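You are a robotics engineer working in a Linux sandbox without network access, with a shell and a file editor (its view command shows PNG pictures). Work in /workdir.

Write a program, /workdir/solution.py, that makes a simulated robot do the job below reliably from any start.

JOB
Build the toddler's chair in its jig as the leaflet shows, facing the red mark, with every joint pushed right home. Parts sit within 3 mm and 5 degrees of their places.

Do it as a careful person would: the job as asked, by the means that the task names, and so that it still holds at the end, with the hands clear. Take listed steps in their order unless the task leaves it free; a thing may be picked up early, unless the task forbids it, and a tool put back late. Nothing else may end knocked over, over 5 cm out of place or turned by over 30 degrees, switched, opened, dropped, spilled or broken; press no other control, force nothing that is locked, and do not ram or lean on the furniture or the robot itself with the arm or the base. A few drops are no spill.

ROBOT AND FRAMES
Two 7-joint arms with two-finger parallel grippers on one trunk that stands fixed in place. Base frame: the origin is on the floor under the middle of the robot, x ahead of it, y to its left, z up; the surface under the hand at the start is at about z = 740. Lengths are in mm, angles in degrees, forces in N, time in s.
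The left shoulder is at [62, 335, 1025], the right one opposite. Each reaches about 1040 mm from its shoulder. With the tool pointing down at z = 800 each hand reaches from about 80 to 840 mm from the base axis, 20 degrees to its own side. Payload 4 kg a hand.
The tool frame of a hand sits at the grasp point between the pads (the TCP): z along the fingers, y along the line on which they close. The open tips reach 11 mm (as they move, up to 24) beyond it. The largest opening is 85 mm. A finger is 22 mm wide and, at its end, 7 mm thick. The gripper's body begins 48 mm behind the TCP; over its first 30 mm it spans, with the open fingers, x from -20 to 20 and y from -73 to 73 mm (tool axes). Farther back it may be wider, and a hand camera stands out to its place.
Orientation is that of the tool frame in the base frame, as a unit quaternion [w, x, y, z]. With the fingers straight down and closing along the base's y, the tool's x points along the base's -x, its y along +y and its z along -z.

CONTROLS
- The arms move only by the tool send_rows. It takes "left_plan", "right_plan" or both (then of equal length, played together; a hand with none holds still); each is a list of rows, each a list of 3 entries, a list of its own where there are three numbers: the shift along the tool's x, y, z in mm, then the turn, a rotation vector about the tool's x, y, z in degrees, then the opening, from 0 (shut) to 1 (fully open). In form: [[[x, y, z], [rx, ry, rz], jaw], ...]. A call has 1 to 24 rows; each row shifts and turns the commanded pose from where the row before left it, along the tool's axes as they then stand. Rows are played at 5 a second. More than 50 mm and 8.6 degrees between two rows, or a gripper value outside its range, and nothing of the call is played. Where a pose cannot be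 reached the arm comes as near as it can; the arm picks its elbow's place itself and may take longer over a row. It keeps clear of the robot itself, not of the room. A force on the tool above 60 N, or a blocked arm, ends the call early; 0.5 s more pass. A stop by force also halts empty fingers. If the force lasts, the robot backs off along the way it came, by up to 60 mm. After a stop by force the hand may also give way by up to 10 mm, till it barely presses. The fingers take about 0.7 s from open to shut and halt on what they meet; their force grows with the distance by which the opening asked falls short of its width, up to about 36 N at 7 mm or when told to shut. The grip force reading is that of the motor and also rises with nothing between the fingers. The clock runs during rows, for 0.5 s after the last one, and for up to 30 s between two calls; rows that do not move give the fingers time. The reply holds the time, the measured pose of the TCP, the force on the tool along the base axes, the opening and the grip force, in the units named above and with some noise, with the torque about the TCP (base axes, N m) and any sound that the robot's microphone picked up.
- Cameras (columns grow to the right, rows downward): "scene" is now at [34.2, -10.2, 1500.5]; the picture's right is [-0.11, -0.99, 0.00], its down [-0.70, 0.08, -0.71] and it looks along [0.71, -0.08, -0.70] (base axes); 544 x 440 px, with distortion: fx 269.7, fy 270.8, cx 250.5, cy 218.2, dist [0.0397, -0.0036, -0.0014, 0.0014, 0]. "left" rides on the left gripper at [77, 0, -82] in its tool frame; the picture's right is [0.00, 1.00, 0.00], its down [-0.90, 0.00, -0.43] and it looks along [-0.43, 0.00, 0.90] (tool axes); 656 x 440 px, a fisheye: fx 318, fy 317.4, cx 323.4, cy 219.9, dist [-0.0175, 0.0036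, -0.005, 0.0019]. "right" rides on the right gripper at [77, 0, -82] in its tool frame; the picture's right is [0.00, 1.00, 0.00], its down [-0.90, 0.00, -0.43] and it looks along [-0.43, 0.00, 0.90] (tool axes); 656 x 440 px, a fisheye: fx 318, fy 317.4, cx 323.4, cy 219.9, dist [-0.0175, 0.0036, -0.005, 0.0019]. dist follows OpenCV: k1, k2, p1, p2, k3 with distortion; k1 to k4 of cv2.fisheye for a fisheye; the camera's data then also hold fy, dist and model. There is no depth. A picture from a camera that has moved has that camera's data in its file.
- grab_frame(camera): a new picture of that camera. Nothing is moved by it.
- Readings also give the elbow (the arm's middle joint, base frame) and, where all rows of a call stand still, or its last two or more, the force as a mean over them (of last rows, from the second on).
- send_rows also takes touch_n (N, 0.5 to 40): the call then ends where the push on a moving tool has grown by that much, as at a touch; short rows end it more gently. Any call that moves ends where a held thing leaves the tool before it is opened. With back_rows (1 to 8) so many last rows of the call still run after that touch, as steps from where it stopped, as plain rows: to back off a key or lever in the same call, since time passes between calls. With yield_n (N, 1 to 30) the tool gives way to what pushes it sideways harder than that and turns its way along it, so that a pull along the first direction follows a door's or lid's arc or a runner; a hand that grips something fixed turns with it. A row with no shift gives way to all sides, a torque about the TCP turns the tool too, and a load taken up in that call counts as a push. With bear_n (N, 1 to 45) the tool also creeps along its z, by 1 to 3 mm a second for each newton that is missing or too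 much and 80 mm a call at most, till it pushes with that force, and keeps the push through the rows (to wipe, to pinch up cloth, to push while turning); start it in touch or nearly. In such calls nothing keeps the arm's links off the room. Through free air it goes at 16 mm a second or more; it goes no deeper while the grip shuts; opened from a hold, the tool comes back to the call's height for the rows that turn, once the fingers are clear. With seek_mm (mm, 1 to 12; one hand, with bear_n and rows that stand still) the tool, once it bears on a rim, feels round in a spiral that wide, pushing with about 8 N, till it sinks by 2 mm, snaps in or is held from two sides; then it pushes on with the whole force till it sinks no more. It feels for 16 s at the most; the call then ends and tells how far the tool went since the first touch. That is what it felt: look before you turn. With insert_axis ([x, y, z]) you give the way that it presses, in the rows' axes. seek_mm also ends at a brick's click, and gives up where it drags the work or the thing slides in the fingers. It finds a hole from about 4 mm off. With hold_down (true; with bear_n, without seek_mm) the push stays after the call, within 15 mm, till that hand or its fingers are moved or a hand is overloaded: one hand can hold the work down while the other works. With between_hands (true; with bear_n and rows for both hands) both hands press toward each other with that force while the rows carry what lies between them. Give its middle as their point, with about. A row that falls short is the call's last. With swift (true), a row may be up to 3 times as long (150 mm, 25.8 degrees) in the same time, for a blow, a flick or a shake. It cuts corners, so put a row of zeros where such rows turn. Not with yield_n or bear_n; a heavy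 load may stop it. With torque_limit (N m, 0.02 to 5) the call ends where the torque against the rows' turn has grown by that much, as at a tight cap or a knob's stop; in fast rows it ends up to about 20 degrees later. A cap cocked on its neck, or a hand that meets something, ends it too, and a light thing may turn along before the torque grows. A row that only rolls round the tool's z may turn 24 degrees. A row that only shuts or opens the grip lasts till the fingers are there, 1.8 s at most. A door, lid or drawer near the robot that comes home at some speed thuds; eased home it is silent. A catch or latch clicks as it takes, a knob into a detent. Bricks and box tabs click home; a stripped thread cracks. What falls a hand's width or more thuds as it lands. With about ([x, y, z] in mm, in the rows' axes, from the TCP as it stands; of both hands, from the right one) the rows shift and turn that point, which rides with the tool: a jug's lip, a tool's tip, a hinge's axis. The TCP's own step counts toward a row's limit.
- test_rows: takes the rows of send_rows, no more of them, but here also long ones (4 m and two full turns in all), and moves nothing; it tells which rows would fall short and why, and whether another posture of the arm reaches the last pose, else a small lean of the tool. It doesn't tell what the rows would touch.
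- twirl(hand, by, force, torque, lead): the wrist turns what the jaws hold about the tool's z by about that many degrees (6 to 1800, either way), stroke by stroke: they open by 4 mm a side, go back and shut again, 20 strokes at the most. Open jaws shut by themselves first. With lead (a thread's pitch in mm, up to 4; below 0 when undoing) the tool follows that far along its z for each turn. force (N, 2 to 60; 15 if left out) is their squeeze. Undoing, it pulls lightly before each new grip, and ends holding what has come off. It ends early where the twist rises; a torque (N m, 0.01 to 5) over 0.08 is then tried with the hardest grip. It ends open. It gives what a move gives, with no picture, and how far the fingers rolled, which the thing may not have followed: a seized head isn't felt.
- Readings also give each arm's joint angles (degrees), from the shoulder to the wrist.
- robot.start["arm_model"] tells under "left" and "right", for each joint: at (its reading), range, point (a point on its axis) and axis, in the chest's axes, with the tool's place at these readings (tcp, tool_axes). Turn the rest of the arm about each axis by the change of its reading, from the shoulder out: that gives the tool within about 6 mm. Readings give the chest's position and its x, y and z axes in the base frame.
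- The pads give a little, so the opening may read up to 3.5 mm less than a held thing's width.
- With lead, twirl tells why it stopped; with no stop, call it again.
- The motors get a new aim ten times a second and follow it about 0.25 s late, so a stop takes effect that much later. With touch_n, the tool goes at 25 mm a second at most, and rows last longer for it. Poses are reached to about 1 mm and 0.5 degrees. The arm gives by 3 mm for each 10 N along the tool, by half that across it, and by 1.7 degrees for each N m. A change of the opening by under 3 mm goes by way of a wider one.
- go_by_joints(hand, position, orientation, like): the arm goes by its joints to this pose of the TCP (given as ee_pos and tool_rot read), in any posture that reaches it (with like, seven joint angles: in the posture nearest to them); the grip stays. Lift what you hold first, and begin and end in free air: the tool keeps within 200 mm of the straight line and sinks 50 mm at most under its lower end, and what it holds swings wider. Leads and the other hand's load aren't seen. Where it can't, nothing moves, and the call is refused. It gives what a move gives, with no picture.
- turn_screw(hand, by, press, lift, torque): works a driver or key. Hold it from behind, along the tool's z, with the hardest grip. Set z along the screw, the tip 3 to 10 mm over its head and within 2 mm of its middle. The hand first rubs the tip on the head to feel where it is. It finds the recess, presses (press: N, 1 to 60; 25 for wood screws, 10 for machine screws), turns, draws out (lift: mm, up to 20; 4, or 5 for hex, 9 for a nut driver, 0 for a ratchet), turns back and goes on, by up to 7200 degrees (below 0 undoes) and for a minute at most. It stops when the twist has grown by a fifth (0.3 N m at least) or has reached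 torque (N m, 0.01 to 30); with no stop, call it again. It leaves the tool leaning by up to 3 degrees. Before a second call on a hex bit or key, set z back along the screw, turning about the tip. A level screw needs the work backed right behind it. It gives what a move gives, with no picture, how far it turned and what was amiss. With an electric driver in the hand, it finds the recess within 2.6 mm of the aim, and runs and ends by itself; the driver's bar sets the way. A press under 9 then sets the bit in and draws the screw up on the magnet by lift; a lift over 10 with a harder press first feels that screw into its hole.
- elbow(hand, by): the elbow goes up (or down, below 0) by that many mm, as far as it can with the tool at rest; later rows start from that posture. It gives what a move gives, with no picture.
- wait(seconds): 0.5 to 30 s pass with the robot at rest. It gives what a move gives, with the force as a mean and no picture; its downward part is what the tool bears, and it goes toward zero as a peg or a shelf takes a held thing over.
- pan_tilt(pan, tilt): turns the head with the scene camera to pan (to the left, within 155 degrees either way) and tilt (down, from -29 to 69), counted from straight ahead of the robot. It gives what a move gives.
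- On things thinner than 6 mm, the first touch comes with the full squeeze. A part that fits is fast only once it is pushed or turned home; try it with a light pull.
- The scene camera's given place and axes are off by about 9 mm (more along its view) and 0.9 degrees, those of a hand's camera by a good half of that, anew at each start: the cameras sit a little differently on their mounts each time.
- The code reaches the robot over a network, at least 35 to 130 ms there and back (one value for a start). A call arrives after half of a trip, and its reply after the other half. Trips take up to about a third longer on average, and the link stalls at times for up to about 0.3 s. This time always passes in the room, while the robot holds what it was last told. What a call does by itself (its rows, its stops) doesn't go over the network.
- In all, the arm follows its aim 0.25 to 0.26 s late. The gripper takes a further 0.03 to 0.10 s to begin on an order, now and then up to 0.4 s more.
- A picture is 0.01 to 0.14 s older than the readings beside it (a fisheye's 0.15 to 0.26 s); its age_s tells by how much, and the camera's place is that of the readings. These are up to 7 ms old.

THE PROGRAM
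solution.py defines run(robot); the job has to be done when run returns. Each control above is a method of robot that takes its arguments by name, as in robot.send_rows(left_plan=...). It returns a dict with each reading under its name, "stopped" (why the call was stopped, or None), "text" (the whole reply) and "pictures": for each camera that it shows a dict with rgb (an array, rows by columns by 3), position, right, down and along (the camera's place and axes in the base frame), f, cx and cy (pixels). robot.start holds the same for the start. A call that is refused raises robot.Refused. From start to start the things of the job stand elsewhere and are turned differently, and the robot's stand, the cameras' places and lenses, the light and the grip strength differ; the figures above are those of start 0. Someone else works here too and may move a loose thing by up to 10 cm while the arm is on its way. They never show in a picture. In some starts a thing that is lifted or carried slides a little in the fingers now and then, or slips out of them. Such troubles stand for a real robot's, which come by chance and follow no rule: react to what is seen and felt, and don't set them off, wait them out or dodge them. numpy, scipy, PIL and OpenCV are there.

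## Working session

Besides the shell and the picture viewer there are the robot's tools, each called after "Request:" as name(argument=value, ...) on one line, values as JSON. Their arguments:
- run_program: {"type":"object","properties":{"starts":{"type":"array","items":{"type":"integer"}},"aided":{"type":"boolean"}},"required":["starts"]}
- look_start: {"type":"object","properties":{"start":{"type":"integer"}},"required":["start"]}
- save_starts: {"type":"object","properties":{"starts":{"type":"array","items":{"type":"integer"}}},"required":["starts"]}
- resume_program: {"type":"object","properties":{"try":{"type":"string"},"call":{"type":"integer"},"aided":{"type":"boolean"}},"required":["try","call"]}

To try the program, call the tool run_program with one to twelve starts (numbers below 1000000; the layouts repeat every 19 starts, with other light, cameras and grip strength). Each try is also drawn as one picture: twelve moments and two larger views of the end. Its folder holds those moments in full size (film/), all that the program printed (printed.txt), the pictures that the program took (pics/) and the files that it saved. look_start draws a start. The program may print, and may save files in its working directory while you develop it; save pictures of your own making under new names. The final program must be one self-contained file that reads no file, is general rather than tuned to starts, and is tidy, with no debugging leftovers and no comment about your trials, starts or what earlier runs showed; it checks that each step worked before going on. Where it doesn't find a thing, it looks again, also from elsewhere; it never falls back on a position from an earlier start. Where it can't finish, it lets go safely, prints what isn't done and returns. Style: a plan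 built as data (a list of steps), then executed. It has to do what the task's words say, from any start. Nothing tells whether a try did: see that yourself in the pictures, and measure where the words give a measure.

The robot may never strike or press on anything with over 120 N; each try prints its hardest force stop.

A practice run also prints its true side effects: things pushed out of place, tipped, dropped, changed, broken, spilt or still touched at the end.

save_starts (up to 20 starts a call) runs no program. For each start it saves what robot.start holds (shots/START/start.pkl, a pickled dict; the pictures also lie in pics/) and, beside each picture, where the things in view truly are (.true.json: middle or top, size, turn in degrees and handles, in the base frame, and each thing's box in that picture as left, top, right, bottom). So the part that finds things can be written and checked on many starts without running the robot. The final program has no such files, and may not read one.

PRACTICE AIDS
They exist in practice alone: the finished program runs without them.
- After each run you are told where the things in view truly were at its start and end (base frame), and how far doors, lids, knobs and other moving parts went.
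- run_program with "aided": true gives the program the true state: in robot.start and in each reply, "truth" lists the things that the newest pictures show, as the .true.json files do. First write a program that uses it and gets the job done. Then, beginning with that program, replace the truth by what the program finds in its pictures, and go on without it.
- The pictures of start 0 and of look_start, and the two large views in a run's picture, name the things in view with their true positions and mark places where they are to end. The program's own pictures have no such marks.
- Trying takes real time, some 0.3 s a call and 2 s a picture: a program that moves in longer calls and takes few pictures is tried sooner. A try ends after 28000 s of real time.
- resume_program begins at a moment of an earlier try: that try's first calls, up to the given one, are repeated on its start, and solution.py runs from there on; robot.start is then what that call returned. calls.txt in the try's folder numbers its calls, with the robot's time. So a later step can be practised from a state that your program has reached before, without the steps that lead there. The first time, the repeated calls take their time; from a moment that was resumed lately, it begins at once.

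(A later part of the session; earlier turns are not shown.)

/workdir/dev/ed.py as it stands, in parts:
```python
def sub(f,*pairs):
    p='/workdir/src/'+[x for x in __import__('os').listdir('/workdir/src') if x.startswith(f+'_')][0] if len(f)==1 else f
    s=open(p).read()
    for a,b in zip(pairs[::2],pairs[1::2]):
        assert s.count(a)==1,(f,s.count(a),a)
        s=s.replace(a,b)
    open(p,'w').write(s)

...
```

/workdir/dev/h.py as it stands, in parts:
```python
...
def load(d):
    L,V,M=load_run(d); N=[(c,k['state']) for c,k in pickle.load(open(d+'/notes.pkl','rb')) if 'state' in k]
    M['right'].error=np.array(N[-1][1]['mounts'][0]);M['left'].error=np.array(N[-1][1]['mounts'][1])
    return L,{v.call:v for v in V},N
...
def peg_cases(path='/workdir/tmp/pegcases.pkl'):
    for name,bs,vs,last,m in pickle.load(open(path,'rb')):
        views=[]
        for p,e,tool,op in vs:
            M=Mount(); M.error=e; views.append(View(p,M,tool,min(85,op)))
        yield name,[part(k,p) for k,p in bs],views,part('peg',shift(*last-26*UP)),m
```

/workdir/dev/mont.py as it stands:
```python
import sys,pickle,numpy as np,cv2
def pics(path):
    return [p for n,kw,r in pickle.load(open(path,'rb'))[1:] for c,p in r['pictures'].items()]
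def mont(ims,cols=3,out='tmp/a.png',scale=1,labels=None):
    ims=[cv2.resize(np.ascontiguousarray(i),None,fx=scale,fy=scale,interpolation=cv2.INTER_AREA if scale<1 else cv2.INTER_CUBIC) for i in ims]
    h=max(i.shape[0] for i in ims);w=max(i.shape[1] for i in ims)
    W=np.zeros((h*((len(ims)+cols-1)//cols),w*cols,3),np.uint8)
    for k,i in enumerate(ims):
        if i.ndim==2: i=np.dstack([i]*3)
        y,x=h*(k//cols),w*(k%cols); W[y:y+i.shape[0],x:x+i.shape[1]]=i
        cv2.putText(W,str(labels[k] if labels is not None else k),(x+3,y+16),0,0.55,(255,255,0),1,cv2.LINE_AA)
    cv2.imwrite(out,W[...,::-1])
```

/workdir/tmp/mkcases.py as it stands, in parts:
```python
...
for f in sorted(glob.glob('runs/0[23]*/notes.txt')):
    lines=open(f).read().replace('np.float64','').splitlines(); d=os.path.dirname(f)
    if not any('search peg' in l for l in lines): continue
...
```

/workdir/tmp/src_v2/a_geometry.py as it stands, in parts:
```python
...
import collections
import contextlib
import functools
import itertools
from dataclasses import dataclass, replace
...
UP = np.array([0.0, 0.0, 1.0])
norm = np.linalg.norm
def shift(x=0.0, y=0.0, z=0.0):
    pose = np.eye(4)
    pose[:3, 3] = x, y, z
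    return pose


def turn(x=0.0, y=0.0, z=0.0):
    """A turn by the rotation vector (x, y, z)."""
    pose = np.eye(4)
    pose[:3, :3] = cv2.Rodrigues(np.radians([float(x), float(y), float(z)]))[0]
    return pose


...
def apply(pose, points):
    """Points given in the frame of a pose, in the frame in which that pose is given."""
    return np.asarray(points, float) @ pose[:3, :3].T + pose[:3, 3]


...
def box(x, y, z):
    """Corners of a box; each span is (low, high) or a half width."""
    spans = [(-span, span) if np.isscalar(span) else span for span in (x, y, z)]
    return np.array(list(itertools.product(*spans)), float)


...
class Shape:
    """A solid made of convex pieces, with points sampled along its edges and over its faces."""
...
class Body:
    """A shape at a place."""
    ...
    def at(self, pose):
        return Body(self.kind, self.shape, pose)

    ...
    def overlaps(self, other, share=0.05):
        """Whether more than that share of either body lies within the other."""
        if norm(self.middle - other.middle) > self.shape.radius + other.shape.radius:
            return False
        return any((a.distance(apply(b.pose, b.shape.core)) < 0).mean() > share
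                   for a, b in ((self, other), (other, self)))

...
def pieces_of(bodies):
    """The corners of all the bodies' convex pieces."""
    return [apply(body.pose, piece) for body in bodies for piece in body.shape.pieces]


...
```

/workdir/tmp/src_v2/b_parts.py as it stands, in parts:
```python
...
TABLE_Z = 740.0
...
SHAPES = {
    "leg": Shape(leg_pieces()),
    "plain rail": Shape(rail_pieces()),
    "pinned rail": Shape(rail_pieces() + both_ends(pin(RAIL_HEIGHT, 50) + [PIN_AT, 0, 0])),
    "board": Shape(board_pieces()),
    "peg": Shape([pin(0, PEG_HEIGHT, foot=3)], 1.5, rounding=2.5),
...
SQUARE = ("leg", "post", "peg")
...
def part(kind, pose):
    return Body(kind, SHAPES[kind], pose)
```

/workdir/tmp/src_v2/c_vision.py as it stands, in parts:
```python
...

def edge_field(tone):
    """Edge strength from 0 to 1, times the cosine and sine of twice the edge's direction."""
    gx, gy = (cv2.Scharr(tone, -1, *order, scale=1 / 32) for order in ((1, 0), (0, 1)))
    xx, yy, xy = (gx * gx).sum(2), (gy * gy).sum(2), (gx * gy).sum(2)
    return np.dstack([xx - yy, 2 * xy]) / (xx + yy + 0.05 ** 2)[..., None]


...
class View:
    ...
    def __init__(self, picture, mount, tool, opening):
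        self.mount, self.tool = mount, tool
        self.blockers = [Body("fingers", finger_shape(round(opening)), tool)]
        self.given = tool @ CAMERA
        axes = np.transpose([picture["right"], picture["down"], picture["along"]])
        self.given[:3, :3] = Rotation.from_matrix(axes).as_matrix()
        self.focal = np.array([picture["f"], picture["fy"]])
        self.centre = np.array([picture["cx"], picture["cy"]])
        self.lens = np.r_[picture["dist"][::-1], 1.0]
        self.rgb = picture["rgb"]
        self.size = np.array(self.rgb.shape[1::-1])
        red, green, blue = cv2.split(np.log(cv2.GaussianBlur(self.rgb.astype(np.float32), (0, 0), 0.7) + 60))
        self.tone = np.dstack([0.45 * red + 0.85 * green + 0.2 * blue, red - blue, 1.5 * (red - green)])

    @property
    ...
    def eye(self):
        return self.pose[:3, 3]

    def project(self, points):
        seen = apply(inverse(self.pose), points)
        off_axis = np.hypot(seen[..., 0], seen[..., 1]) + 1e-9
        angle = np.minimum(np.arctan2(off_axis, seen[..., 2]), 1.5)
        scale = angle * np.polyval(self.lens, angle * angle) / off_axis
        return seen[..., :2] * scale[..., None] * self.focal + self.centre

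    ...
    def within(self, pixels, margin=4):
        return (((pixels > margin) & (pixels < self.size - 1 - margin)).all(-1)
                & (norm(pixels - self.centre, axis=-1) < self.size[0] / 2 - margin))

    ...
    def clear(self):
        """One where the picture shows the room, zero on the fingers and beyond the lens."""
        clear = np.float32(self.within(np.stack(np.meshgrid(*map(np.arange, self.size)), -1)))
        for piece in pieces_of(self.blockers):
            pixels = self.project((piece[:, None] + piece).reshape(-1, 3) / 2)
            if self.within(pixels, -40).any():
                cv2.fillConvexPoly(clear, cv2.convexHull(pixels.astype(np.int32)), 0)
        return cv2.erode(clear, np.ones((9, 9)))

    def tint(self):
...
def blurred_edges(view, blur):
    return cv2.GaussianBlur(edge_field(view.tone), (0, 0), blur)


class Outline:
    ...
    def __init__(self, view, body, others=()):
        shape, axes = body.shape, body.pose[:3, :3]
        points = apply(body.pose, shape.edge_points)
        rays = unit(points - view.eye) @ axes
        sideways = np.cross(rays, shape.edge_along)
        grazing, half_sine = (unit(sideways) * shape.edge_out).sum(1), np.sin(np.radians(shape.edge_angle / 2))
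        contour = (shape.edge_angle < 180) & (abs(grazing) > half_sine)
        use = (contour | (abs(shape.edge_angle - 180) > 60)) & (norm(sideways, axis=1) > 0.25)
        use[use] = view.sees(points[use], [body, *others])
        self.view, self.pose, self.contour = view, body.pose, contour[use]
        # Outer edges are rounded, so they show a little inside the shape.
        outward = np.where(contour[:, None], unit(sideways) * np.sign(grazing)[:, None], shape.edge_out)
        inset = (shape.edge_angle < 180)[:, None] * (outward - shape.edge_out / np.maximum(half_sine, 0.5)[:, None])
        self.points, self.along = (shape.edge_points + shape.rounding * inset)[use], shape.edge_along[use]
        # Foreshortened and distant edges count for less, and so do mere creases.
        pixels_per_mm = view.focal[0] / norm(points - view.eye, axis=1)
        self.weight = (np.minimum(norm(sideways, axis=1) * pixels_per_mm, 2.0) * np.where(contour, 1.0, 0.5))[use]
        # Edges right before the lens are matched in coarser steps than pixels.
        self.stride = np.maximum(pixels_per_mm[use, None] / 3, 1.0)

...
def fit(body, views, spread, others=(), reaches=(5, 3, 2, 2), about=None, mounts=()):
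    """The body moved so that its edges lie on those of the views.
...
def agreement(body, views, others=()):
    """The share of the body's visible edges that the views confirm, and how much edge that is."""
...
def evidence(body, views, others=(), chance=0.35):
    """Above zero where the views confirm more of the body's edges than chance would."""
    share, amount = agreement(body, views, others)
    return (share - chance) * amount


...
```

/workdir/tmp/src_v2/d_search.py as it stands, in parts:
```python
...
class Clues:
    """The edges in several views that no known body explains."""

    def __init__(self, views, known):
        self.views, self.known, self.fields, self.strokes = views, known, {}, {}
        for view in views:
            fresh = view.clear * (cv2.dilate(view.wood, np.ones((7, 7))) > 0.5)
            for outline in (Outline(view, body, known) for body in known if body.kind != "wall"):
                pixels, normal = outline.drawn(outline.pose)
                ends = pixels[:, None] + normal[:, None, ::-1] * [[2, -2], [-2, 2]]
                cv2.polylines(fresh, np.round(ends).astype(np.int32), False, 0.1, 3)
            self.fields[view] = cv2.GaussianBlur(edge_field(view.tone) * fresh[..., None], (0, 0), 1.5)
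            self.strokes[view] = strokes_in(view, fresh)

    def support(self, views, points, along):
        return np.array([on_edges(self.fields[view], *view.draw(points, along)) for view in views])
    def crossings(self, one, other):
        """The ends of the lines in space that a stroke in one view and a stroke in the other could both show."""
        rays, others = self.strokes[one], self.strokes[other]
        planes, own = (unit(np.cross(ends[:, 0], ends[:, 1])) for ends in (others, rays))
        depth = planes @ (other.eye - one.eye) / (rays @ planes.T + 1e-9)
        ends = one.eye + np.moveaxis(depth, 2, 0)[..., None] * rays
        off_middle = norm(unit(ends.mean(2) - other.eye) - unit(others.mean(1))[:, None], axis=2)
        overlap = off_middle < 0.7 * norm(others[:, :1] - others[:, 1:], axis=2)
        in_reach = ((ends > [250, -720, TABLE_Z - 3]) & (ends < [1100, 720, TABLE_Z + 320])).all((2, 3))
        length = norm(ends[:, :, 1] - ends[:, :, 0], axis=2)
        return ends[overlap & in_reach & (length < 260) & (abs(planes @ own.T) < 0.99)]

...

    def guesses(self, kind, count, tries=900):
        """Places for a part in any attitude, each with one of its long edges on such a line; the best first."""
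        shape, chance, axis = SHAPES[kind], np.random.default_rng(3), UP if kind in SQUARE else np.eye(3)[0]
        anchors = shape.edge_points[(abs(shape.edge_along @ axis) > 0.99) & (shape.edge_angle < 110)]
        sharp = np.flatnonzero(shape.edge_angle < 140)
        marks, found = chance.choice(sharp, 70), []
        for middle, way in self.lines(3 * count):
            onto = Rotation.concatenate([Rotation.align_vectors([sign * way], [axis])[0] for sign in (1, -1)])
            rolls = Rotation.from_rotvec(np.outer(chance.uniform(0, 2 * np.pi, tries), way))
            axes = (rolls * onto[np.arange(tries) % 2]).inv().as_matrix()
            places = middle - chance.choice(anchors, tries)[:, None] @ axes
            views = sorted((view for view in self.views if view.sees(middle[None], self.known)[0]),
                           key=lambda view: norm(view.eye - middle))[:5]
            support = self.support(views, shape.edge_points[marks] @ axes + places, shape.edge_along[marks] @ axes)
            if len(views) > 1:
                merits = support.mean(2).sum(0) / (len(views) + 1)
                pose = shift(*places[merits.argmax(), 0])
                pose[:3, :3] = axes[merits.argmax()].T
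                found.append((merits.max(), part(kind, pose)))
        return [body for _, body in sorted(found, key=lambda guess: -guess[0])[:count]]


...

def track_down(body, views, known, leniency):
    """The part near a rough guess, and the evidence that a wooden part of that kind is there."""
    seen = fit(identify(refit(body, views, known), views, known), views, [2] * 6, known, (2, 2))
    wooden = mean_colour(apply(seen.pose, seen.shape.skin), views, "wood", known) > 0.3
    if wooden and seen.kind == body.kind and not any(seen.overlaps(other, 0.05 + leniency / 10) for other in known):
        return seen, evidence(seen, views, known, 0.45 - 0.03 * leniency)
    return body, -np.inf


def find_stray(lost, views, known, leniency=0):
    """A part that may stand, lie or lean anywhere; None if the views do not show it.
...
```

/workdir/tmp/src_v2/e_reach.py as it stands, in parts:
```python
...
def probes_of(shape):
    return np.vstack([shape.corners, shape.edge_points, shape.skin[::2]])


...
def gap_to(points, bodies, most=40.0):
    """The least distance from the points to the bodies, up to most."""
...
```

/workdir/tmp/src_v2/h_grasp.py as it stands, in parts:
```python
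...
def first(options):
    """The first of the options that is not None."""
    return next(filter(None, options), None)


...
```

View /workdir/tmp/a.png

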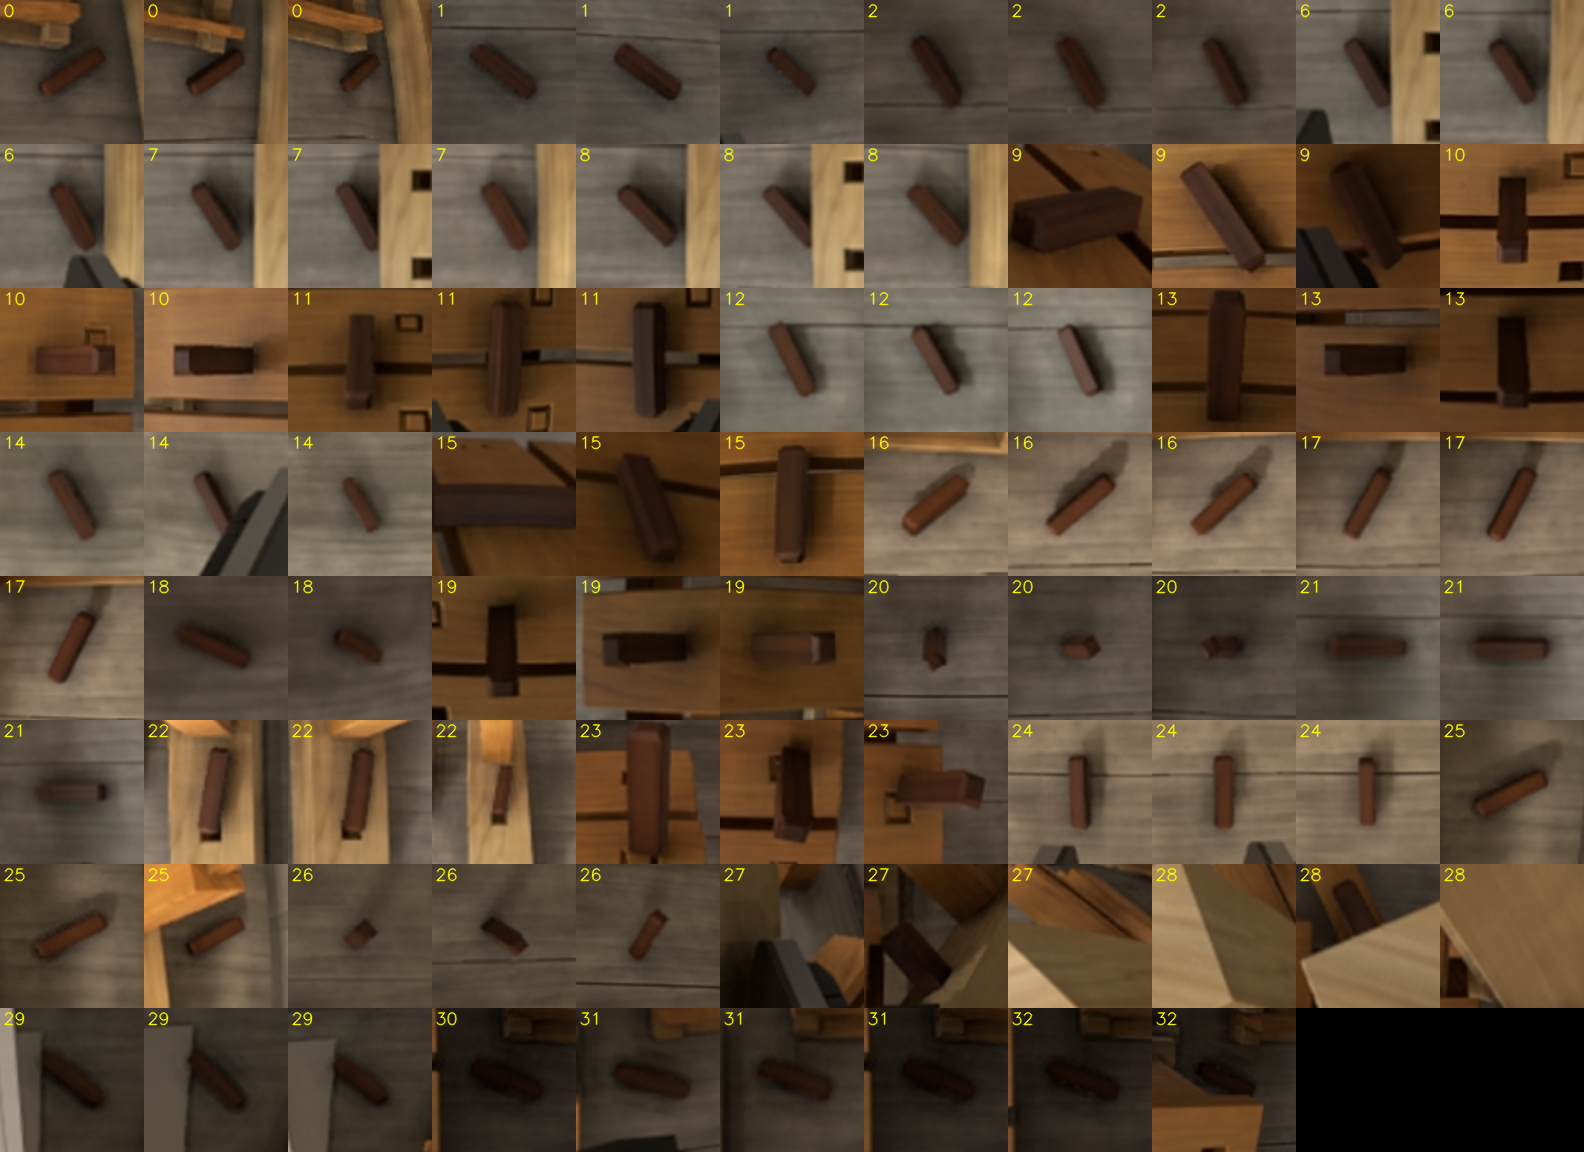

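```bash
cd /workdir; export OMP_NUM_THREADS=1; cat > tmp/t6.py <<'E'
exec(open('dev/h.py').read())
def note(*a,**k): pass
def retone(v,a,b):
    s=cv2.GaussianBlur(v.rgb.astype(np.float32), (0, 0), 0.7)
    red, green, blue = cv2.split(np.log(s+a)); lum=0.45 * red + 0.85 * green + 0.2 * blue
    red, green, blue = cv2.split(np.log(s+b))
    v.tone=np.dstack([lum, red - blue, 1.5 * (red - green)]); blurred_edges.cache_clear()
T={}
for i,(name,known,views,lost,m) in enumerate(peg_cases()):
    if m is None or i in (27,28): continue
    for v in views: retone(v,25,25)
    up=m[2] in (767,931)
    G=[part('peg',shift(*m)@turn(z=y)@turn(y=0 if up else 90)@shift(z=-26)) for y in range(0,90 if up else 180,6)]
    G.sort(key=lambda b:-evidence(b,views,known))
    true=max((fit(g,views,[2,2,1,1,1,4],known) for g in G[:3]),key=lambda b:evidence(b,views,known)); T[i]=true.pose
    out=[]
    for a,b in ((60,60),(25,25),(12,12),(60,12)):
        for v in views: retone(v,a,b)
        f=fit(true,views,[2,2,1,1,1,4],known); out.append(f'{agreement(f,views,known)[0]:.2f} {norm((f.middle-m)[:2]):.1f} ({np.mean([agreement(f.at(shift(x,y)@f.pose),views,known)[0] for x in (-28,28) for y in (-28,28)]):.2f})')
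    print(i,name,round(agreement(f,views,known)[1]),' | '.join(out))
pickle.dump(T,open('tmp/pegtrue.pkl','wb'))
E
python tmp/t6.py
```

```text
0 020_start18:499 203 0.78 0.0 (0.13) | 0.85 0.0 (0.18) | 0.87 0.1 (0.20) | 0.83 0.1 (0.13)
1 022_start6:397 281 0.66 0.2 (0.09) | 0.73 0.1 (0.13) | 0.76 0.1 (0.15) | 0.78 0.1 (0.10)
2 023_start15:364 295 0.57 0.4 (0.05) | 0.64 0.6 (0.08) | 0.67 0.7 (0.10) | 0.69 0.6 (0.07)
6 028_start21:445 221 0.67 0.6 (0.13) | 0.70 0.7 (0.15) | 0.71 0.8 (0.17) | 0.67 0.9 (0.13)
7 028_start21:468 233 0.68 0.3 (0.12) | 0.71 0.4 (0.14) | 0.72 0.4 (0.15) | 0.68 0.5 (0.12)
8 028_start21:489 227 0.67 0.4 (0.16) | 0.71 0.5 (0.19) | 0.72 0.5 (0.21) | 0.69 0.5 (0.17)
9 028_start23:491 940 0.58 0.5 (0.11) | 0.64 0.5 (0.15) | 0.68 0.4 (0.17) | 0.64 0.4 (0.14)
10 028_start23:584 221 0.75 0.5 (0.15) | 0.79 0.5 (0.18) | 0.81 0.5 (0.19) | 0.78 0.6 (0.17)
11 028_start30:512 375 0.62 0.7 (0.11) | 0.70 0.8 (0.14) | 0.73 0.8 (0.16) | 0.68 0.7 (0.13)
12 029_start40:541 243 0.73 0.2 (0.07) | 0.79 0.2 (0.09) | 0.82 0.2 (0.10) | 0.83 0.3 (0.08)
13 029_start41:436 428 0.71 0.4 (0.09) | 0.77 0.4 (0.13) | 0.78 0.4 (0.15) | 0.76 0.4 (0.11)
14 029_start42:731 235 0.71 0.4 (0.08) | 0.74 0.3 (0.10) | 0.76 0.3 (0.11) | 0.79 0.2 (0.09)
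15 029_start44:506 1134 0.55 0.1 (0.08) | 0.64 0.1 (0.12) | 0.69 0.1 (0.14) | 0.63 0.1 (0.11)
16 029_start45:549 331 0.80 0.4 (0.12) | 0.85 0.4 (0.15) | 0.86 0.4 (0.16) | 0.80 0.4 (0.13)
17 029_start45:574 314 0.82 0.4 (0.12) | 0.85 0.4 (0.16) | 0.86 0.4 (0.18) | 0.77 0.5 (0.13)
18 031_start47:398 141 0.65 2.0 (0.06) | 0.73 2.1 (0.09) | 0.75 2.2 (0.11) | 0.73 2.3 (0.06)
19 031_start48:494 239 0.66 0.7 (0.12) | 0.73 0.7 (0.16) | 0.76 0.7 (0.18) | 0.70 0.6 (0.14)
20 031_start49:417 199 0.72 0.7 (0.06) | 0.78 0.7 (0.10) | 0.80 0.8 (0.12) | 0.77 0.8 (0.07)
21 033_start52:674 251 0.69 0.5 (0.18) | 0.77 0.5 (0.22) | 0.79 0.6 (0.24) | 0.76 0.7 (0.18)
22 033_start54:388 257 0.69 1.1 (0.20) | 0.74 1.1 (0.23) | 0.77 1.0 (0.25) | 0.74 1.1 (0.21)
23 033_start55:390 445 0.64 0.4 (0.09) | 0.72 0.3 (0.12) | 0.75 0.3 (0.14) | 0.70 0.4 (0.11)
24 033_start56:519 271 0.74 0.3 (0.04) | 0.79 0.3 (0.06) | 0.81 0.2 (0.06) | 0.82 0.3 (0.04)
25 033_start56:545 278 0.74 0.4 (0.13) | 0.80 0.5 (0.17) | 0.82 0.6 (0.19) | 0.82 1.0 (0.14)
26 038_start77:615 194 0.77 0.3 (0.08) | 0.79 0.2 (0.12) | 0.79 0.2 (0.14) | 0.80 0.2 (0.09)
29 039_start89:760 366 0.59 0.2 (0.12) | 0.71 0.2 (0.16) | 0.75 0.3 (0.19) | 0.74 0.5 (0.13)
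30 111a 80 0.41 2.0 (0.11) | 0.59 2.3 (0.16) | 0.69 2.5 (0.20) | 0.65 2.2 (0.12)
31 111b 361 0.46 2.2 (0.11) | 0.57 2.2 (0.16) | 0.61 2.2 (0.19) | 0.64 2.0 (0.12)
32 111c 143 0.51 2.2 (0.10) | 0.66 2.2 (0.16) | 0.72 2.2 (0.20) | 0.74 2.2 (0.13)
```

```bash
cd /workdir; export OMP_NUM_THREADS=1; cat dev/ed.py; grep -n "blurred_edges\|\.tone\|Clues(" src/*.py; cat src/a_geometry.py | sed -n 60,220p
```

```text
def sub(f,*pairs):
    p='/workdir/src/'+[x for x in __import__('os').listdir('/workdir/src') if x.startswith(f+'_')][0] if len(f)==1 else f
    s=open(p).read()
    for a,b in zip(pairs[::2],pairs[1::2]):
        assert s.count(a)==1,(f,s.count(a),a)
        s=s.replace(a,b)
    open(p,'w').write(s)

def cut(f,a,b,new):
    """replaces from marker a up to (not including) marker b"""
    p='/workdir/src/'+[x for x in __import__('os').listdir('/workdir/src') if x.startswith(f+'_')][0]
    s=open(p).read(); assert s.count(a)==1,(f,s.count(a),a); i=s.index(a); j=s.index(b,i+1) if b else len(s)
    open(p,'w').write(s[:i]+new+s[j:])
src/c_vision.py:72:        self.tone = np.dstack([0.45 * red + 0.85 * green + 0.2 * blue, red - blue, 1.5 * (red - green)])
src/c_vision.py:144:def blurred_edges(view, blur):
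src/c_vision.py:145:    return cv2.GaussianBlur(edge_field(view.tone), (0, 0), blur)
src/c_vision.py:177:        return on_edges(blurred_edges(self.view, blur), *self.drawn(poses))
src/c_vision.py:186:        profile = sum(sample(self.view.tone, line + k * tangent) for k in (-1.5, 0, 1.5)) / 3
src/c_vision.py:271:            light = np.log(np.exp(sample(view.tone, pixels)[..., 0] / 1.5) - 45)
src/d_search.py:25:                total += weight * np.dstack([edge_field(sample(view.tone, pixels)), sample(view.wood, pixels)])
src/d_search.py:213:    layers = [cv2.normalize(layer, None, 0, 255, cv2.NORM_MINMAX, cv2.CV_8U) for layer in cv2.split(view.tone)[:2]]
src/d_search.py:232:            self.fields[view] = cv2.GaussianBlur(edge_field(view.tone) * fresh[..., None], (0, 0), 1.5)
src/d_search.py:312:        options += map(track, Clues(views, known).guesses(lost.kind, 8 + len(views)))
    return np.degrees(Rotation.from_matrix(pose[:3, :3]).as_rotvec())


def offset_of(pose, place):
    """How far a pose is from a place, in mm and in degrees."""
    return norm(pose[:3, 3] - place[:3, 3]), norm(turn_of(inverse(place) @ pose))


def lean_of(pose):
    """The angle between a pose's z and the vertical."""
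    return np.degrees(np.arccos(np.clip(pose[2, 2], -1, 1)))


def heading_of(direction):
    return np.degrees(np.arctan2(direction[1], direction[0]))


def levelled(pose, z):
    """An upright pose at height z with the place and heading of the given one."""
    return shift(*pose[:2, 3], z) @ turn(z=heading_of(pose[:3, 0]))


def unit(vectors):
    return vectors / (norm(vectors, axis=-1, keepdims=True) + 1e-12)


def by_cost(options):
    """Tuples in the order of their first entries, the least first."""
    return sorted(options, key=lambda option: option[0])


def box(x, y, z):
    """Corners of a box; each span is (low, high) or a half width."""
    spans = [(-span, span) if np.isscalar(span) else span for span in (x, y, z)]
    return np.array(list(itertools.product(*spans)), float)


def prism(outline, low, high):
    """Corners of an outline in x, y drawn out along z."""
    return np.array([(x, y, z) for x, y in outline for z in (low, high)], float)


def plank(outline, half):
    """Corners of an outline in x, z drawn out along y."""
    return np.array([(x, y, z) for x, z in outline for y in (-half, half)], float)


def both_ends(piece):
    """A piece and its mirror image along x."""
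    return [piece, piece * [-1, 1, 1]]


class Shape:
    """A solid made of convex pieces, with points sampled along its edges and over its faces."""

    def __init__(self, pieces, spacing=2.5, rounding=1.2):
        self.pieces, self.rounding = pieces, rounding
        self.corners = np.vstack(pieces)
        self.low, self.high = self.corners.min(0), self.corners.max(0)
        self.middle = (self.low + self.high) / 2
        self.radius = norm(self.high - self.low) / 2
        hulls = [ConvexHull(piece) for piece in pieces]
        faces = [np.unique(hull.equations.round(6), axis=0) for hull in hulls]
        most = max(map(len, faces))
        self.planes = np.array([np.resize(face, (most, 4)) for face in faces], np.float32)
        self._sample_edges(hulls, spacing)
        self._sample_faces(hulls)

    def _heights(self, points):
        """Height of the points over every face, as [piece, face, point]."""
        points = np.asarray(points, np.float32).reshape(-1, 3)
        return self.planes[..., :3] @ points.T + self.planes[..., 3:]

    def distance(self, points):
        """A lower bound of the distance to the solid, negative inside it."""
        return self._heights(points).max(1).min(0).reshape(np.shape(points)[:-1])

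    def hides(self, eye, points):
        """Whether the solid lies between the eye and each point."""
        start, end = self._heights(eye) + 0.05, self._heights(points) + 0.05
        cross = start / (start - end + 1e-9)
        enter = np.where(start > 0, np.where(end > 0, 2, cross), 0).max(1)
        leave = np.where(end > 0, cross, 1).min(1)
        return (enter < np.minimum(leave, 1)).any(0)

    def _sample_edges(self, hulls, spacing):
        points, along = [], []
        for hull in hulls:
            for one, neighbours in enumerate(hull.neighbors):
                for other in neighbours[neighbours > one]:
                    if hull.equations[one, :3] @ hull.equations[other, :3] < 0.995:
                        a, b = hull.points[np.intersect1d(*hull.simplices[[one, other]])]
                        count = int(round(norm(b - a) / spacing))
                        points += [a + (b - a) * (i + 0.5) / count for i in range(count)]
                        along += [unit(b - a)] * count
        _, distinct = np.unique(np.round(points, 1), axis=0, return_index=True)
        points, along = np.array(points)[distinct], np.array(along)[distinct]
        # The share of a small ring round an edge that is solid gives the angle between its faces.
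        across = unit(np.cross(along, [0.31, 0.53, 0.79]))
        angles = np.linspace(0, 2 * np.pi, 48, endpoint=False)[:, None, None]
        ring = np.cos(angles) * across + np.sin(angles) * np.cross(along, across)
        solid = self.distance(points + 0.3 * ring) < 1e-3
        share = solid.mean(0)
        real = (abs(share - 0.5) > 0.035) & (share < 0.9)
        self.edge_points, self.edge_along = points[real], along[real]
        self.edge_out = -unit((ring * solid[..., None]).sum(0))[real]
        self.edge_angle = 360 * share[real]

    def _sample_faces(self, hulls, count=700):
        chance = np.random.default_rng(0)
        corners = np.vstack([hull.points[hull.simplices] for hull in hulls])
        out = np.vstack([hull.equations[:, :3] for hull in hulls])
        area = norm(np.cross(corners[:, 1] - corners[:, 0], corners[:, 2] - corners[:, 0]), axis=1)
        which = chance.choice(len(area), count, p=area / area.sum())
        points = (chance.dirichlet([1, 1, 1], count)[..., None] * corners[which]).sum(1)
        self.skin = points[self.distance(points + 0.2 * out[which]) > 0.1]
        self.core = points - 2 * out[which]


@dataclass(eq=False)
class Body:
    """A shape at a place."""
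    kind: str
    shape: Shape
    pose: np.ndarray

    @property
    def middle(self):
        return apply(self.pose, self.shape.middle)

    def at(self, pose):
        return Body(self.kind, self.shape, pose)

    def distance(self, points):
        return self.shape.distance(apply(inverse(self.pose), points))

    def overlaps(self, other, share=0.05):
        """Whether more than that share of either body lies within the other."""
        if norm(self.middle - other.middle) > self.shape.radius + other.shape.radius:
            return False
        return any((a.distance(apply(b.pose, b.shape.core)) < 0).mean() > share
                   for a, b in ((self, other), (other, self)))

    def hides(self, eye, points):
        off_ray = norm(np.cross(unit(points - eye), self.middle - eye), axis=1)
        hidden = off_ray < self.shape.radius
        if hidden.any():
            back = inverse(self.pose)
            hidden[hidden] = self.shape.hides(apply(back, eye), apply(back, points[hidden]))
        return hidden


def pieces_of(bodies):
    """The corners of all the bodies' convex pieces."""
    return [apply(body.pose, piece) for body in bodies for piece in body.shape.pieces]


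def joined(bodies):
    """Several bodies as one, shaped in the base frame."""
    return Body(bodies[0].kind, Shape(pieces_of(bodies)), np.eye(4))
```

```bash
cd /workdir; sed -n 330,700p src/j_build.py
```

```text
            or norm(ends, axis=1).max() < play and abs(ends[:, 2]).max() < 2.8)


def make_sure(hand, step, body, way, short):
    """Pushes home a part that was let go short of it; returns where it then is, or None if it is gone."""
    if step.kind == "peg" and step.name != ASIDE:
        # A seated peg looks much like its empty hole, so it is felt for.
        short = push_home(hand, body, body.at(shift(z=short) @ body.pose))
        if short is not None and short < 2.5:
            return body if short > -2.2 else None
    seen = inspect(hand, body, way.lookout, max(short or 0.0, 0.0))
    for _ in range(3 * (step.name != ASIDE)):
        if seen is None or sits_at(seen, body) and (short or 0.0) < 2:
            break
        before, short = seen, push_home(hand, body, seen)
        if (short or 0.0) < -6:
            return None
        off_place = seen.middle - body.middle
        # Touch tells a height better than the cameras do.
        if short is not None and abs(short) < 2 and abs(off_place[2]) < 8:
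            seen = seen.at(shift(z=-off_place[2]) @ seen.pose)
        if not sits_at(seen, body) or (short or 0.0) > 3:
            seen = inspect(hand, body, way.lookout, max(seen.middle[2] - body.middle[2], short or 0.0))
            if seen and max(offset_of(seen.pose, before.pose)) < 1.5:
                break
    if seen and step.name != ASIDE and sits_at(seen, body) and (short or 0.0) > 4:
        return body.at(shift(z=short) @ body.pose)
    return seen


def way_aside(hand, fall=0.0):
    """A free place for the held part and the approach to it, or None; the part may be let go that much higher."""
    for stop in free_places(hand.room, hand.held):
        stop = replace(stop, depth=fall, early=fall) if fall > stop.depth == stop.early else stop
        if way := put_approach(hand, stop, hand.grasp, hand.room.bodies):
            return stop, way
    return None


def over_jig(room, body):
    return (abs(apply(inverse(room.jig.pose) @ body.pose, body.shape.skin)[:, :2]).max(1) < 125).any()


def carry_out(room, step):
    """Fetches a part for the step, sets it in, pushes it home and checks it."""
    parts = [body for body in room.loose if body.kind == step.kind]
    if not parts:
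        room.lost.append(part(step.kind, step.place))
        raise Trouble(f"no {step.kind} is at hand")
    in_the_way = [body for body in parts if over_jig(room, body)]
    carry = Planner(room).carry(step, in_the_way or parts)
    if not carry:
        room.lose((in_the_way or parts)[0])
        raise Stuck(f"no hand can bring a {step.kind} to its place")
    if carry.step.name in SLIDES:
        SLIDES[carry.step.name](room, carry)
        return
    reach_for(room, carry)
    pick_up(carry)
    if carry.step.name == OFFER:
        carry = hand_over(carry.hand, step)
    try:
        way, short = set_in(carry.hand, carry.step, carry.put)
    except Misheld:
        if way_aside(carry.hand):
            raise
        carry = hand_over(carry.hand, step)
        way, short = set_in(carry.hand, carry.step, carry.put)
    body = let_go(carry.hand, carry.step, way)
    seen = make_sure(carry.hand, carry.step, body, way, short)
    if seen is None:
        room.lose(body)
        raise Trouble(f"the {step.kind} is not where it was put")
    if not sits_at(seen, body, carry.step.play):
        body.pose = seen.pose
        raise Trouble(f"the {step.kind} does not sit right")
    if carry.step.name == step.name:
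        room.loose.remove(body)
        room.built[step.name], room.bumps = body, 0
        if step.kind == "board":
            body.pose = shift(z=body.middle[2] - seen.middle[2]) @ seen.pose
        if board := board_under(room, step):
            # The part has drawn this end of the board into place.
            x, y, _ = -hole_offset(room, step) @ board.pose[:3, :3]
            end = apply(inverse(board.pose), body.middle)[0]
            board.pose = board.pose @ shift(x, y / 2) @ turn(z=np.degrees(y / 2 / end))


def ease_down(hand):
    """Lowers the held part onto whatever is under it and lets go."""
    start = hand.aim
    hand.line(shift(z=TABLE_Z - hand.held.middle[2]) @ start, 5, touch_n=TOUCH_N)
    body, hand.load = hand.held, None
    hand.room.lose(body)
    hand.grip(min(85.0, hand.opening + 20))
    hand.line(start)


def empty_hands(room):
    """Sets aside whatever a hand still holds."""
    for hand in room.hands:
        if hand.load:
            hand.other.park()
            if found := way_aside(hand) or way_aside(hand, 55):
                stop, way = found
                let_go(hand, stop, set_in(hand, stop, way)[0])
            else:
                ease_down(hand)


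def put_rack_back(room):
    offset = room.rack_home[:3, 3] - room.rack.pose[:3, 3] if room.rack else np.zeros(3)
    if norm(offset) > 25:
        planner = Planner(room)
        moves = itertools.product((planner.shove, planner.drag_rack), (1, 0.85, 0.7))
        carry = first(move(room.rack, share * offset) for move, share in moves)
        if not carry:
            raise Stuck("no hand can put the rack back")
        SLIDES[carry.step.name](room, carry)
        if offset_of(room.rack.pose, room.rack_home)[0] > 25:
            raise Trouble("the rack is not back in its place")


def take_stock(room):
    """Counts as built the parts that were looked for and found to sit in their places."""
    for step, body in itertools.product(parts_of_plan(room), list(room.loose)):
        if step.name not in room.built and body.kind == step.kind and body in room.loose:
            if any(sits_at(body, body.at(same.place), step.play) for same in step.alike):
                room.loose.remove(body)
                room.built[step.name] = body


def check_chair(room):
    """Looks the chair over; a part that is no longer in its place counts as lost."""
    views = look_round(room, SEAT)
    note('final', [(b.kind[:2], *np.round(agreement(b, views, room.besides(b)), 2).tolist()) for b in room.built.values()])
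    for body in list(room.built.values()):
        if not still_there(body, views, room.besides(body), 0.2):
            room.lose(body)
    if room.lost:
        raise Stuck(f"a {room.lost[0].kind} is no longer in its place")
```

```bash
cd /workdir; export OMP_NUM_THREADS=1; sed -n 1,30p src/a_geometry.py; python - <<'E'
exec(open('dev/ed.py').read())
sub('a','import contextlib\n','import contextlib\nimport copy\n')
sub('c','''def edge_field(tone):''','''def tone_of(rgb, floor):
    """Brightness and two hues, as logarithms; a lower floor brings out dark places, and their grain too."""
    red, green, blue = cv2.split(np.log(cv2.GaussianBlur(rgb.astype(np.float32), (0, 0), 0.7) + floor))
    return np.dstack([0.45 * red + 0.85 * green + 0.2 * blue, red - blue, 1.5 * (red - green)])


def edge_field(tone):''',
'''        red, green, blue = cv2.split(np.log(cv2.GaussianBlur(self.rgb.astype(np.float32), (0, 0), 0.7) + 60))
        self.tone = np.dstack([0.45 * red + 0.85 * green + 0.2 * blue, red - blue, 1.5 * (red - green)])
''','''        self.tone = tone_of(self.rgb, 60)

    @functools.cached_property
    def brightened(self):
        """The same view with its shadows brought out, as the dark wood of the pegs needs it."""
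        view = copy.copy(self)
        view.tone = tone_of(self.rgb, 15)
        return view

    def suited_to(self, kind):
        return self.brightened if kind == "peg" else self
''',
'''        for piece in pieces_of(self.blockers):
            pixels = self.project((piece[:, None] + piece).reshape(-1, 3) / 2)
            if self.within(pixels, -40).any():
                cv2.fillConvexPoly(clear, cv2.convexHull(pixels.astype(np.int32)), 0)
        return cv2.erode(clear, np.ones((9, 9)))
''','''        self.blot_out(clear, self.blockers)
        return cv2.erode(clear, np.ones((9, 9)))

    def blot_out(self, mask, bodies):
        """Sets a mask to zero where the picture shows the bodies."""
        for piece in pieces_of(bodies):
            pixels = self.project((piece[:, None] + piece).reshape(-1, 3) / 2)
            if self.within(pixels, -40).any():
                cv2.fillConvexPoly(mask, cv2.convexHull(pixels.astype(np.int32)), 0)
''',
'self.view, self.pose, self.contour = view, body.pose, contour[use]','self.view, self.pose, self.contour = view.suited_to(body.kind), body.pose, contour[use]')
sub('d','''    """The edges in several views that no known body explains."""

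    def __init__(self, views, known):
        self.views, self.known, self.fields, self.strokes = views, known, {}, {}
        for view in views:
            fresh = view.clear * (cv2.dilate(view.wood, np.ones((7, 7))) > 0.5)
''','''    """The edges in several views that no known body explains and that a part of one kind may have."""

    def __init__(self, kind, views, known):
        self.kind, self.known, self.fields, self.strokes = kind, known, {}, {}
        self.views = [view.suited_to(kind) for view in views]
        self.longest = 70 if kind == "peg" else 260
        for view in self.views:
            fresh = view.clear * (cv2.dilate(view.wood, np.ones((7, 7))) > 0.5)
            # The wood that the leaflet pictures is of a peg's size.
            view.blot_out(fresh, [body for body in known if body.kind == "leaflet" and kind == "peg"])
''','(length < 260)','(length < self.longest)',
'''    def guesses(self, kind, count, tries=900):
        """Places for a part in any attitude, each with one of its long edges on such a line; the best first."""
        shape, chance, axis = SHAPES[kind], np.random.default_rng(3), UP if kind in SQUARE else np.eye(3)[0]
''','''    def guesses(self, count, tries=900):
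        """Places for the part in any attitude, each with one of its long edges on such a line; the best first."""
        shape, chance, axis = SHAPES[self.kind], np.random.default_rng(3), UP if self.kind in SQUARE else np.eye(3)[0]
''','part(kind, pose)))\n        return [body for _, body','part(self.kind, pose)))\n        return [body for _, body',
'Clues(views, known).guesses(lost.kind, 8 + len(views))','Clues(lost.kind, views, known).guesses(8 + len(views))',
'''def track_down(''','''def hovers(body, others):
    """Whether a body is too far from the table and from all the others to rest on anything."""
    points = apply(body.pose, probes_of(body.shape))
    return gap_to(points, others, points[:, 2].min() - TABLE_Z) > body.shape.radius / 2.5


def track_down(''',
'''    if wooden and seen.kind == body.kind and not any(seen.overlaps(other, 0.05 + leniency / 10) for other in known):
''','''    has_room = not any(seen.overlaps(other, 0.05 + leniency / 10) for other in known)
    if wooden and has_room and seen.kind == body.kind and not hovers(seen, known):
''')
E
grep -n -A16 "^def gap_to\|^def probes_of" src/*.py
cat > tmp/t7.py <<'E'
exec(open('dev/h.py').read())
def note(*a,**k): pass
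T=pickle.load(open('tmp/pegtrue.pkl','rb'))
_td=track_down; LOGS=[]
def track_down(b,**k):
    r=_td(b,**k); LOGS.append(r); return r
sel=list(map(int,sys.argv[1:]))
for i,(name,known,views,lost,m) in enumerate(peg_cases()):
    if sel and i not in sel: continue
    t=time.time(); LOGS.clear(); lost=lost.at(shift(0,0,300)@lost.pose); f=find_stray(lost,views,known,0)
    hit=[k for k,(b,e) in enumerate(LOGS) if m is not None and norm(b.middle-m)<4]
    ph=sorted([(e,b) for b,e in LOGS if e>-1e9 and (m is None or norm(b.middle-m)>45)],key=lambda x:-x[0])[:1]
    print(i,name,len(views),'->',f and (np.round(f.middle-(m if m is not None else 0),1),round(agreement(f,views,known)[0],2),round(evidence(f,views,known,.45))),'hits',hit[:3],len(hit),'phantom',[(round(e),np.round(b.middle),round(agreement(b,views,known)[0],2)) for e,b in ph],round(time.time()-t),flush=True)
E
python tmp/t7.py | sed 's/np.float64//g; s/array//g'
```

```text
"""Builds the toddler's chair in its jig, step by step as the leaflet shows.

The hand cameras are first calibrated on the jig. Every part is then found by fitting its shape
to the pictures, picked up, measured again in the fingers, set in, pushed home and checked.
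A part that has been moved or has fallen is looked for, and gripped anew in whatever way it lies.
The steps are listed in PLAN, at the end of the file, and run() works through them.

Lengths are in mm, angles in degrees, and a pose is a 4 x 4 matrix in the base frame.
"""
import collections
import contextlib
import functools
import itertools
from dataclasses import dataclass, replace

import cv2
import numpy as np
from scipy.optimize import least_squares
from scipy.spatial import ConvexHull
from scipy.spatial.transform import Rotation

# ---------------------------------------------------------------------------- poses and shapes

UP = np.array([0.0, 0.0, 1.0])
norm = np.linalg.norm


def shift(x=0.0, y=0.0, z=0.0):
    pose = np.eye(4)
    pose[:3, 3] = x, y, z
src/e_reach.py:59:def probes_of(shape):
src/e_reach.py-60-    return np.vstack([shape.corners, shape.edge_points, shape.skin[::2]])
src/e_reach.py-61-
src/e_reach.py-62-
src/e_reach.py-63-@functools.lru_cache(256)
src/e_reach.py-64-def bounds_of(shape, pose_bytes):
src/e_reach.py-65-    corners = apply(np.frombuffer(pose_bytes).reshape(4, 4), shape.corners)
src/e_reach.py-66-    return corners.min(0), corners.max(0)
src/e_reach.py-67-
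src/e_reach.py-68-
src/e_reach.py:69:def gap_to(points, bodies, most=40.0):
src/e_reach.py-70-    """The least distance from the points to the bodies, up to most."""
src/e_reach.py-71-    columns = np.ascontiguousarray(points.T)
src/e_reach.py-72-    low, high = columns.min(1), columns.max(1)
src/e_reach.py-73-    bounds = np.reshape([bounds_of(body.shape, body.pose.tobytes()) for body in bodies], (-1, 2, 3))
src/e_reach.py-74-    apart = np.maximum(bounds[:, 0] - high, low - bounds[:, 1]).max(1)
src/e_reach.py-75-    for body, bound in zip(bodies, apart):
src/e_reach.py-76-        if bound < max(most, 0):
src/e_reach.py-77-            shape, back = body.shape, inverse(body.pose)
src/e_reach.py-78-            local = back[:3, :3] @ columns + back[:3, 3:]
src/e_reach.py-79-            near = np.maximum(shape.low[:, None] - local, local - shape.high[:, None]).max(0) < most
src/e_reach.py-80-            if near.any():
src/e_reach.py-81-                most = min(most, float(shape.distance(local[:, near].T).min()))
src/e_reach.py-82-    return most
src/e_reach.py-83-
src/e_reach.py-84-
src/e_reach.py-85-def looking_at(target, distance, heading, slant):
0 020_start18:499 3 -> (([ 0.1, -0.4, -0.9]), (0.87), 83) hits [1, 2, 3] 10 phantom [] 4
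1 022_start6:397 4 -> (([-0.1, -0.1,  0. ]), (0.77), 86) hits [1, 2, 3] 9 phantom [] 5
2 023_start15:364 4 -> (([-0. , -0.7, -0. ]), (0.66), 61) hits [1, 2, 3] 7 phantom [(-15, ([ 754., -288.,  775.]), (0.38))] 5
3 023_start15:390 15 -> (([604.3, -65.5, 930.7]), (0.75), 261) hits [] 0 phantom [(262, ([604., -66., 931.]), (0.75))] 28
4 023_start15:441 15 -> (([604.3, -65.6, 930.7]), (0.67), 190) hits [] 0 phantom [(214, ([604., -66., 931.]), (0.69))] 28
5 023_start15:492 15 -> (([604.1, -65.7, 930.8]), (0.68), 158) hits [] 0 phantom [(162, ([604., -66., 931.]), (0.68))] 28
6 028_start21:445 3 -> (([-0.8, -0.8,  0. ]), (0.72), 59) hits [1, 2, 3] 9 phantom [] 4
7 028_start21:468 3 -> (([-0.3, -0.5,  0. ]), (0.69), 56) hits [1, 2, 3] 8 phantom [(-11, ([ 763., -254.,  787.]), (0.39))] 4
8 028_start21:489 3 -> (([0.3, 0. , 0. ]), (0.71), 59) hits [1, 2, 3] 8 phantom [(-17, ([ 764., -252.,  784.]), (0.35))] 4
9 028_start23:491 14 -> (([-0.6,  0. , -0.2]), (0.67), 156) hits [9, 10, 15] 9 phantom [(0, ([314., 611., 736.]), (0.45))] 19
10 028_start23:584 3 -> (([-0.4, -0.4,  0.1]), (0.79), 89) hits [1, 2, 3] 7 phantom [(9, ([ 747., -266.,  758.]), (0.5))] 3
11 028_start30:512 4 -> (([ 0.2, -0.7,  0.1]), (0.73), 103) hits [1, 2, 3] 7 phantom [] 4
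12 029_start40:541 3 -> (([ 0.2,  0. , -0. ]), (0.8), 84) hits [1, 2, 3] 6 phantom [(12, ([ 773., -262.,  799.]), (0.52))] 3
13 029_start41:436 4 -> (([ 0.4, -0.2, -0.1]), (0.82), 133) hits [1, 2, 3] 7 phantom [] 5
14 029_start42:731 4 -> (([-0.5, -0.1, -0. ]), (0.76), 71) hits [1, 2, 3] 8 phantom [(0, ([ 808., -205.,  784.]), (0.45))] 5
15 029_start44:506 15 -> (([0.1, 0.2, 0. ]), (0.68), 251) hits [1, 2, 3] 15 phantom [(34, ([454., -66., 790.]), (0.61))] 36
16 029_start45:549 4 -> (([-0.1, -0.3,  0. ]), (0.86), 133) hits [1, 2, 3] 8 phantom [(-2, ([ 687., -162.,  779.]), (0.44))] 6
17 029_start45:574 4 -> (([0.4, 0.3, 0. ]), (0.86), 126) hits [1, 2, 3] 8 phantom [(15, ([ 719., -157.,  795.]), (0.49))] 6
18 031_start47:398 3 -> (([1. , 1.6, 0. ]), (0.74), 40) hits [1, 2, 3] 6 phantom [(-37, ([ 708., -227.,  786.]), (0.27))] 4
19 031_start48:494 3 -> (([-0.3,  0.5, -0.7]), (0.73), 79) hits [1, 2, 3] 7 phantom [] 4
20 031_start49:417 4 -> (([0.5, 0.5, 0. ]), (0.8), 69) hits [1, 2, 3] 8 phantom [(27, ([ 798., -273.,  776.]), (0.56))] 6
21 033_start52:674 4 -> (([0. , 0.6, 0. ]), (0.78), 83) hits [1, 2, 3] 9 phantom [] 6
22 033_start54:388 4 -> (([0.4, 0.9, 0. ]), (0.74), 74) hits [1, 2, 3] 7 phantom [(-1, ([ 727., -251.,  763.]), (0.45))] 5
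23 033_start55:390 4 -> (([ 0.2, -0.2, -0.4]), (0.73), 123) hits [1, 2, 3] 7 phantom [(42, ([ 734., -385.,  899.]), (0.66))] 6
24 033_start56:519 4 -> (([0. , 0.2, 0. ]), (0.81), 95) hits [1, 2, 3] 9 phantom [] 6
25 033_start56:545 4 -> (([-0.1,  0.6,  0. ]), (0.81), 101) hits [1, 2, 3] 13 phantom [] 6
26 038_start77:615 4 -> (([-0.1,  0.4, -0. ]), (0.81), 69) hits [1, 2, 3] 8 phantom [(-6, ([ 818., -261.,  797.]), (0.43))] 5
27 039_start89:556 14 -> None hits [] 0 phantom [(-18, ([801., -27., 756.]), (0.42))] 34
28 039_start89:604 4 -> None hits [] 0 phantom [(10, ([714.,  97., 900.]), (0.48))] 5
29 039_start89:760 14 -> (([-0.2,  0. ,  0. ]), (0.74), 107) hits [1, 2, 3] 13 phantom [(-36, ([930., -50., 799.]), (0.39))] 25
30 111a 3 -> None hits [] 0 phantom [] 3
31 111b 14 -> (([ 0.3, -2.3,  0. ]), (0.6), 53) hits [1, 2, 4] 10 phantom [] 22
32 111c 4 -> (([-0. , -2.6,  0. ]), (0.69), 33) hits [1, 3, 13] 4 phantom [] 4
```

```bash
cd /workdir; export OMP_NUM_THREADS=1; cat > tmp/t8.py <<'E'
exec(open('dev/h.py').read())
def note(*a,**k): pass
T=pickle.load(open('tmp/pegtrue.pkl','rb'))
_td=track_down; LOGS=[]
def track_down(b,**k):
    r=_td(b,**k); LOGS.append(r); return r
P={}
for i,(name,known,views,lost,m) in enumerate(peg_cases()):
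    if i in (3,4,5): continue
    LOGS.clear(); lost=lost.at(shift(0,0,300)@lost.pose)
    if i in T:
        blob=Body('x',Shape([box(20,20,(-12,64))],500),T[i])
        for v in views: v.blockers.append(blob)
    f=find_stray(lost,views,known,1)
    ph=sorted([(e,b) for b,e in LOGS if e>5],key=lambda x:-x[0]); P[i]=[b.pose for e,b in ph]
    print(i,name,f and f.middle,[(round(e),np.round(b.middle),round(agreement(b,views,known)[0],2)) for e,b in ph[:2]],flush=True)
pickle.dump(P,open('tmp/pegphantoms.pkl','wb'))
E
python tmp/t8.py | sed 's/np.float64//g; s/array//g'
```

```text
Traceback (most recent call last):
  File "/workdir/tmp/t8.py", line 12, in <module>
    blob=Body('x',Shape([box(20,20,(-12,64))],500),T[i])
                  ~~~~~^^^^^^^^^^^^^^^^^^^^^^^^^^^
  File "/workdir/src/a_geometry.py", line 126, in __init__
    self._sample_edges(hulls, spacing)
    ~~~~~~~~~~~~~~~~~~^^^^^^^^^^^^^^^^
  File "/workdir/src/a_geometry.py", line 159, in _sample_edges
    across = unit(np.cross(along, [0.31, 0.53, 0.79]))
                  ~~~~~~~~^^^^^^^^^^^^^^^^^^^^^^^^^^^
ValueError: incompatible dimensions for cross product
(dimension must be 2 or 3)
```

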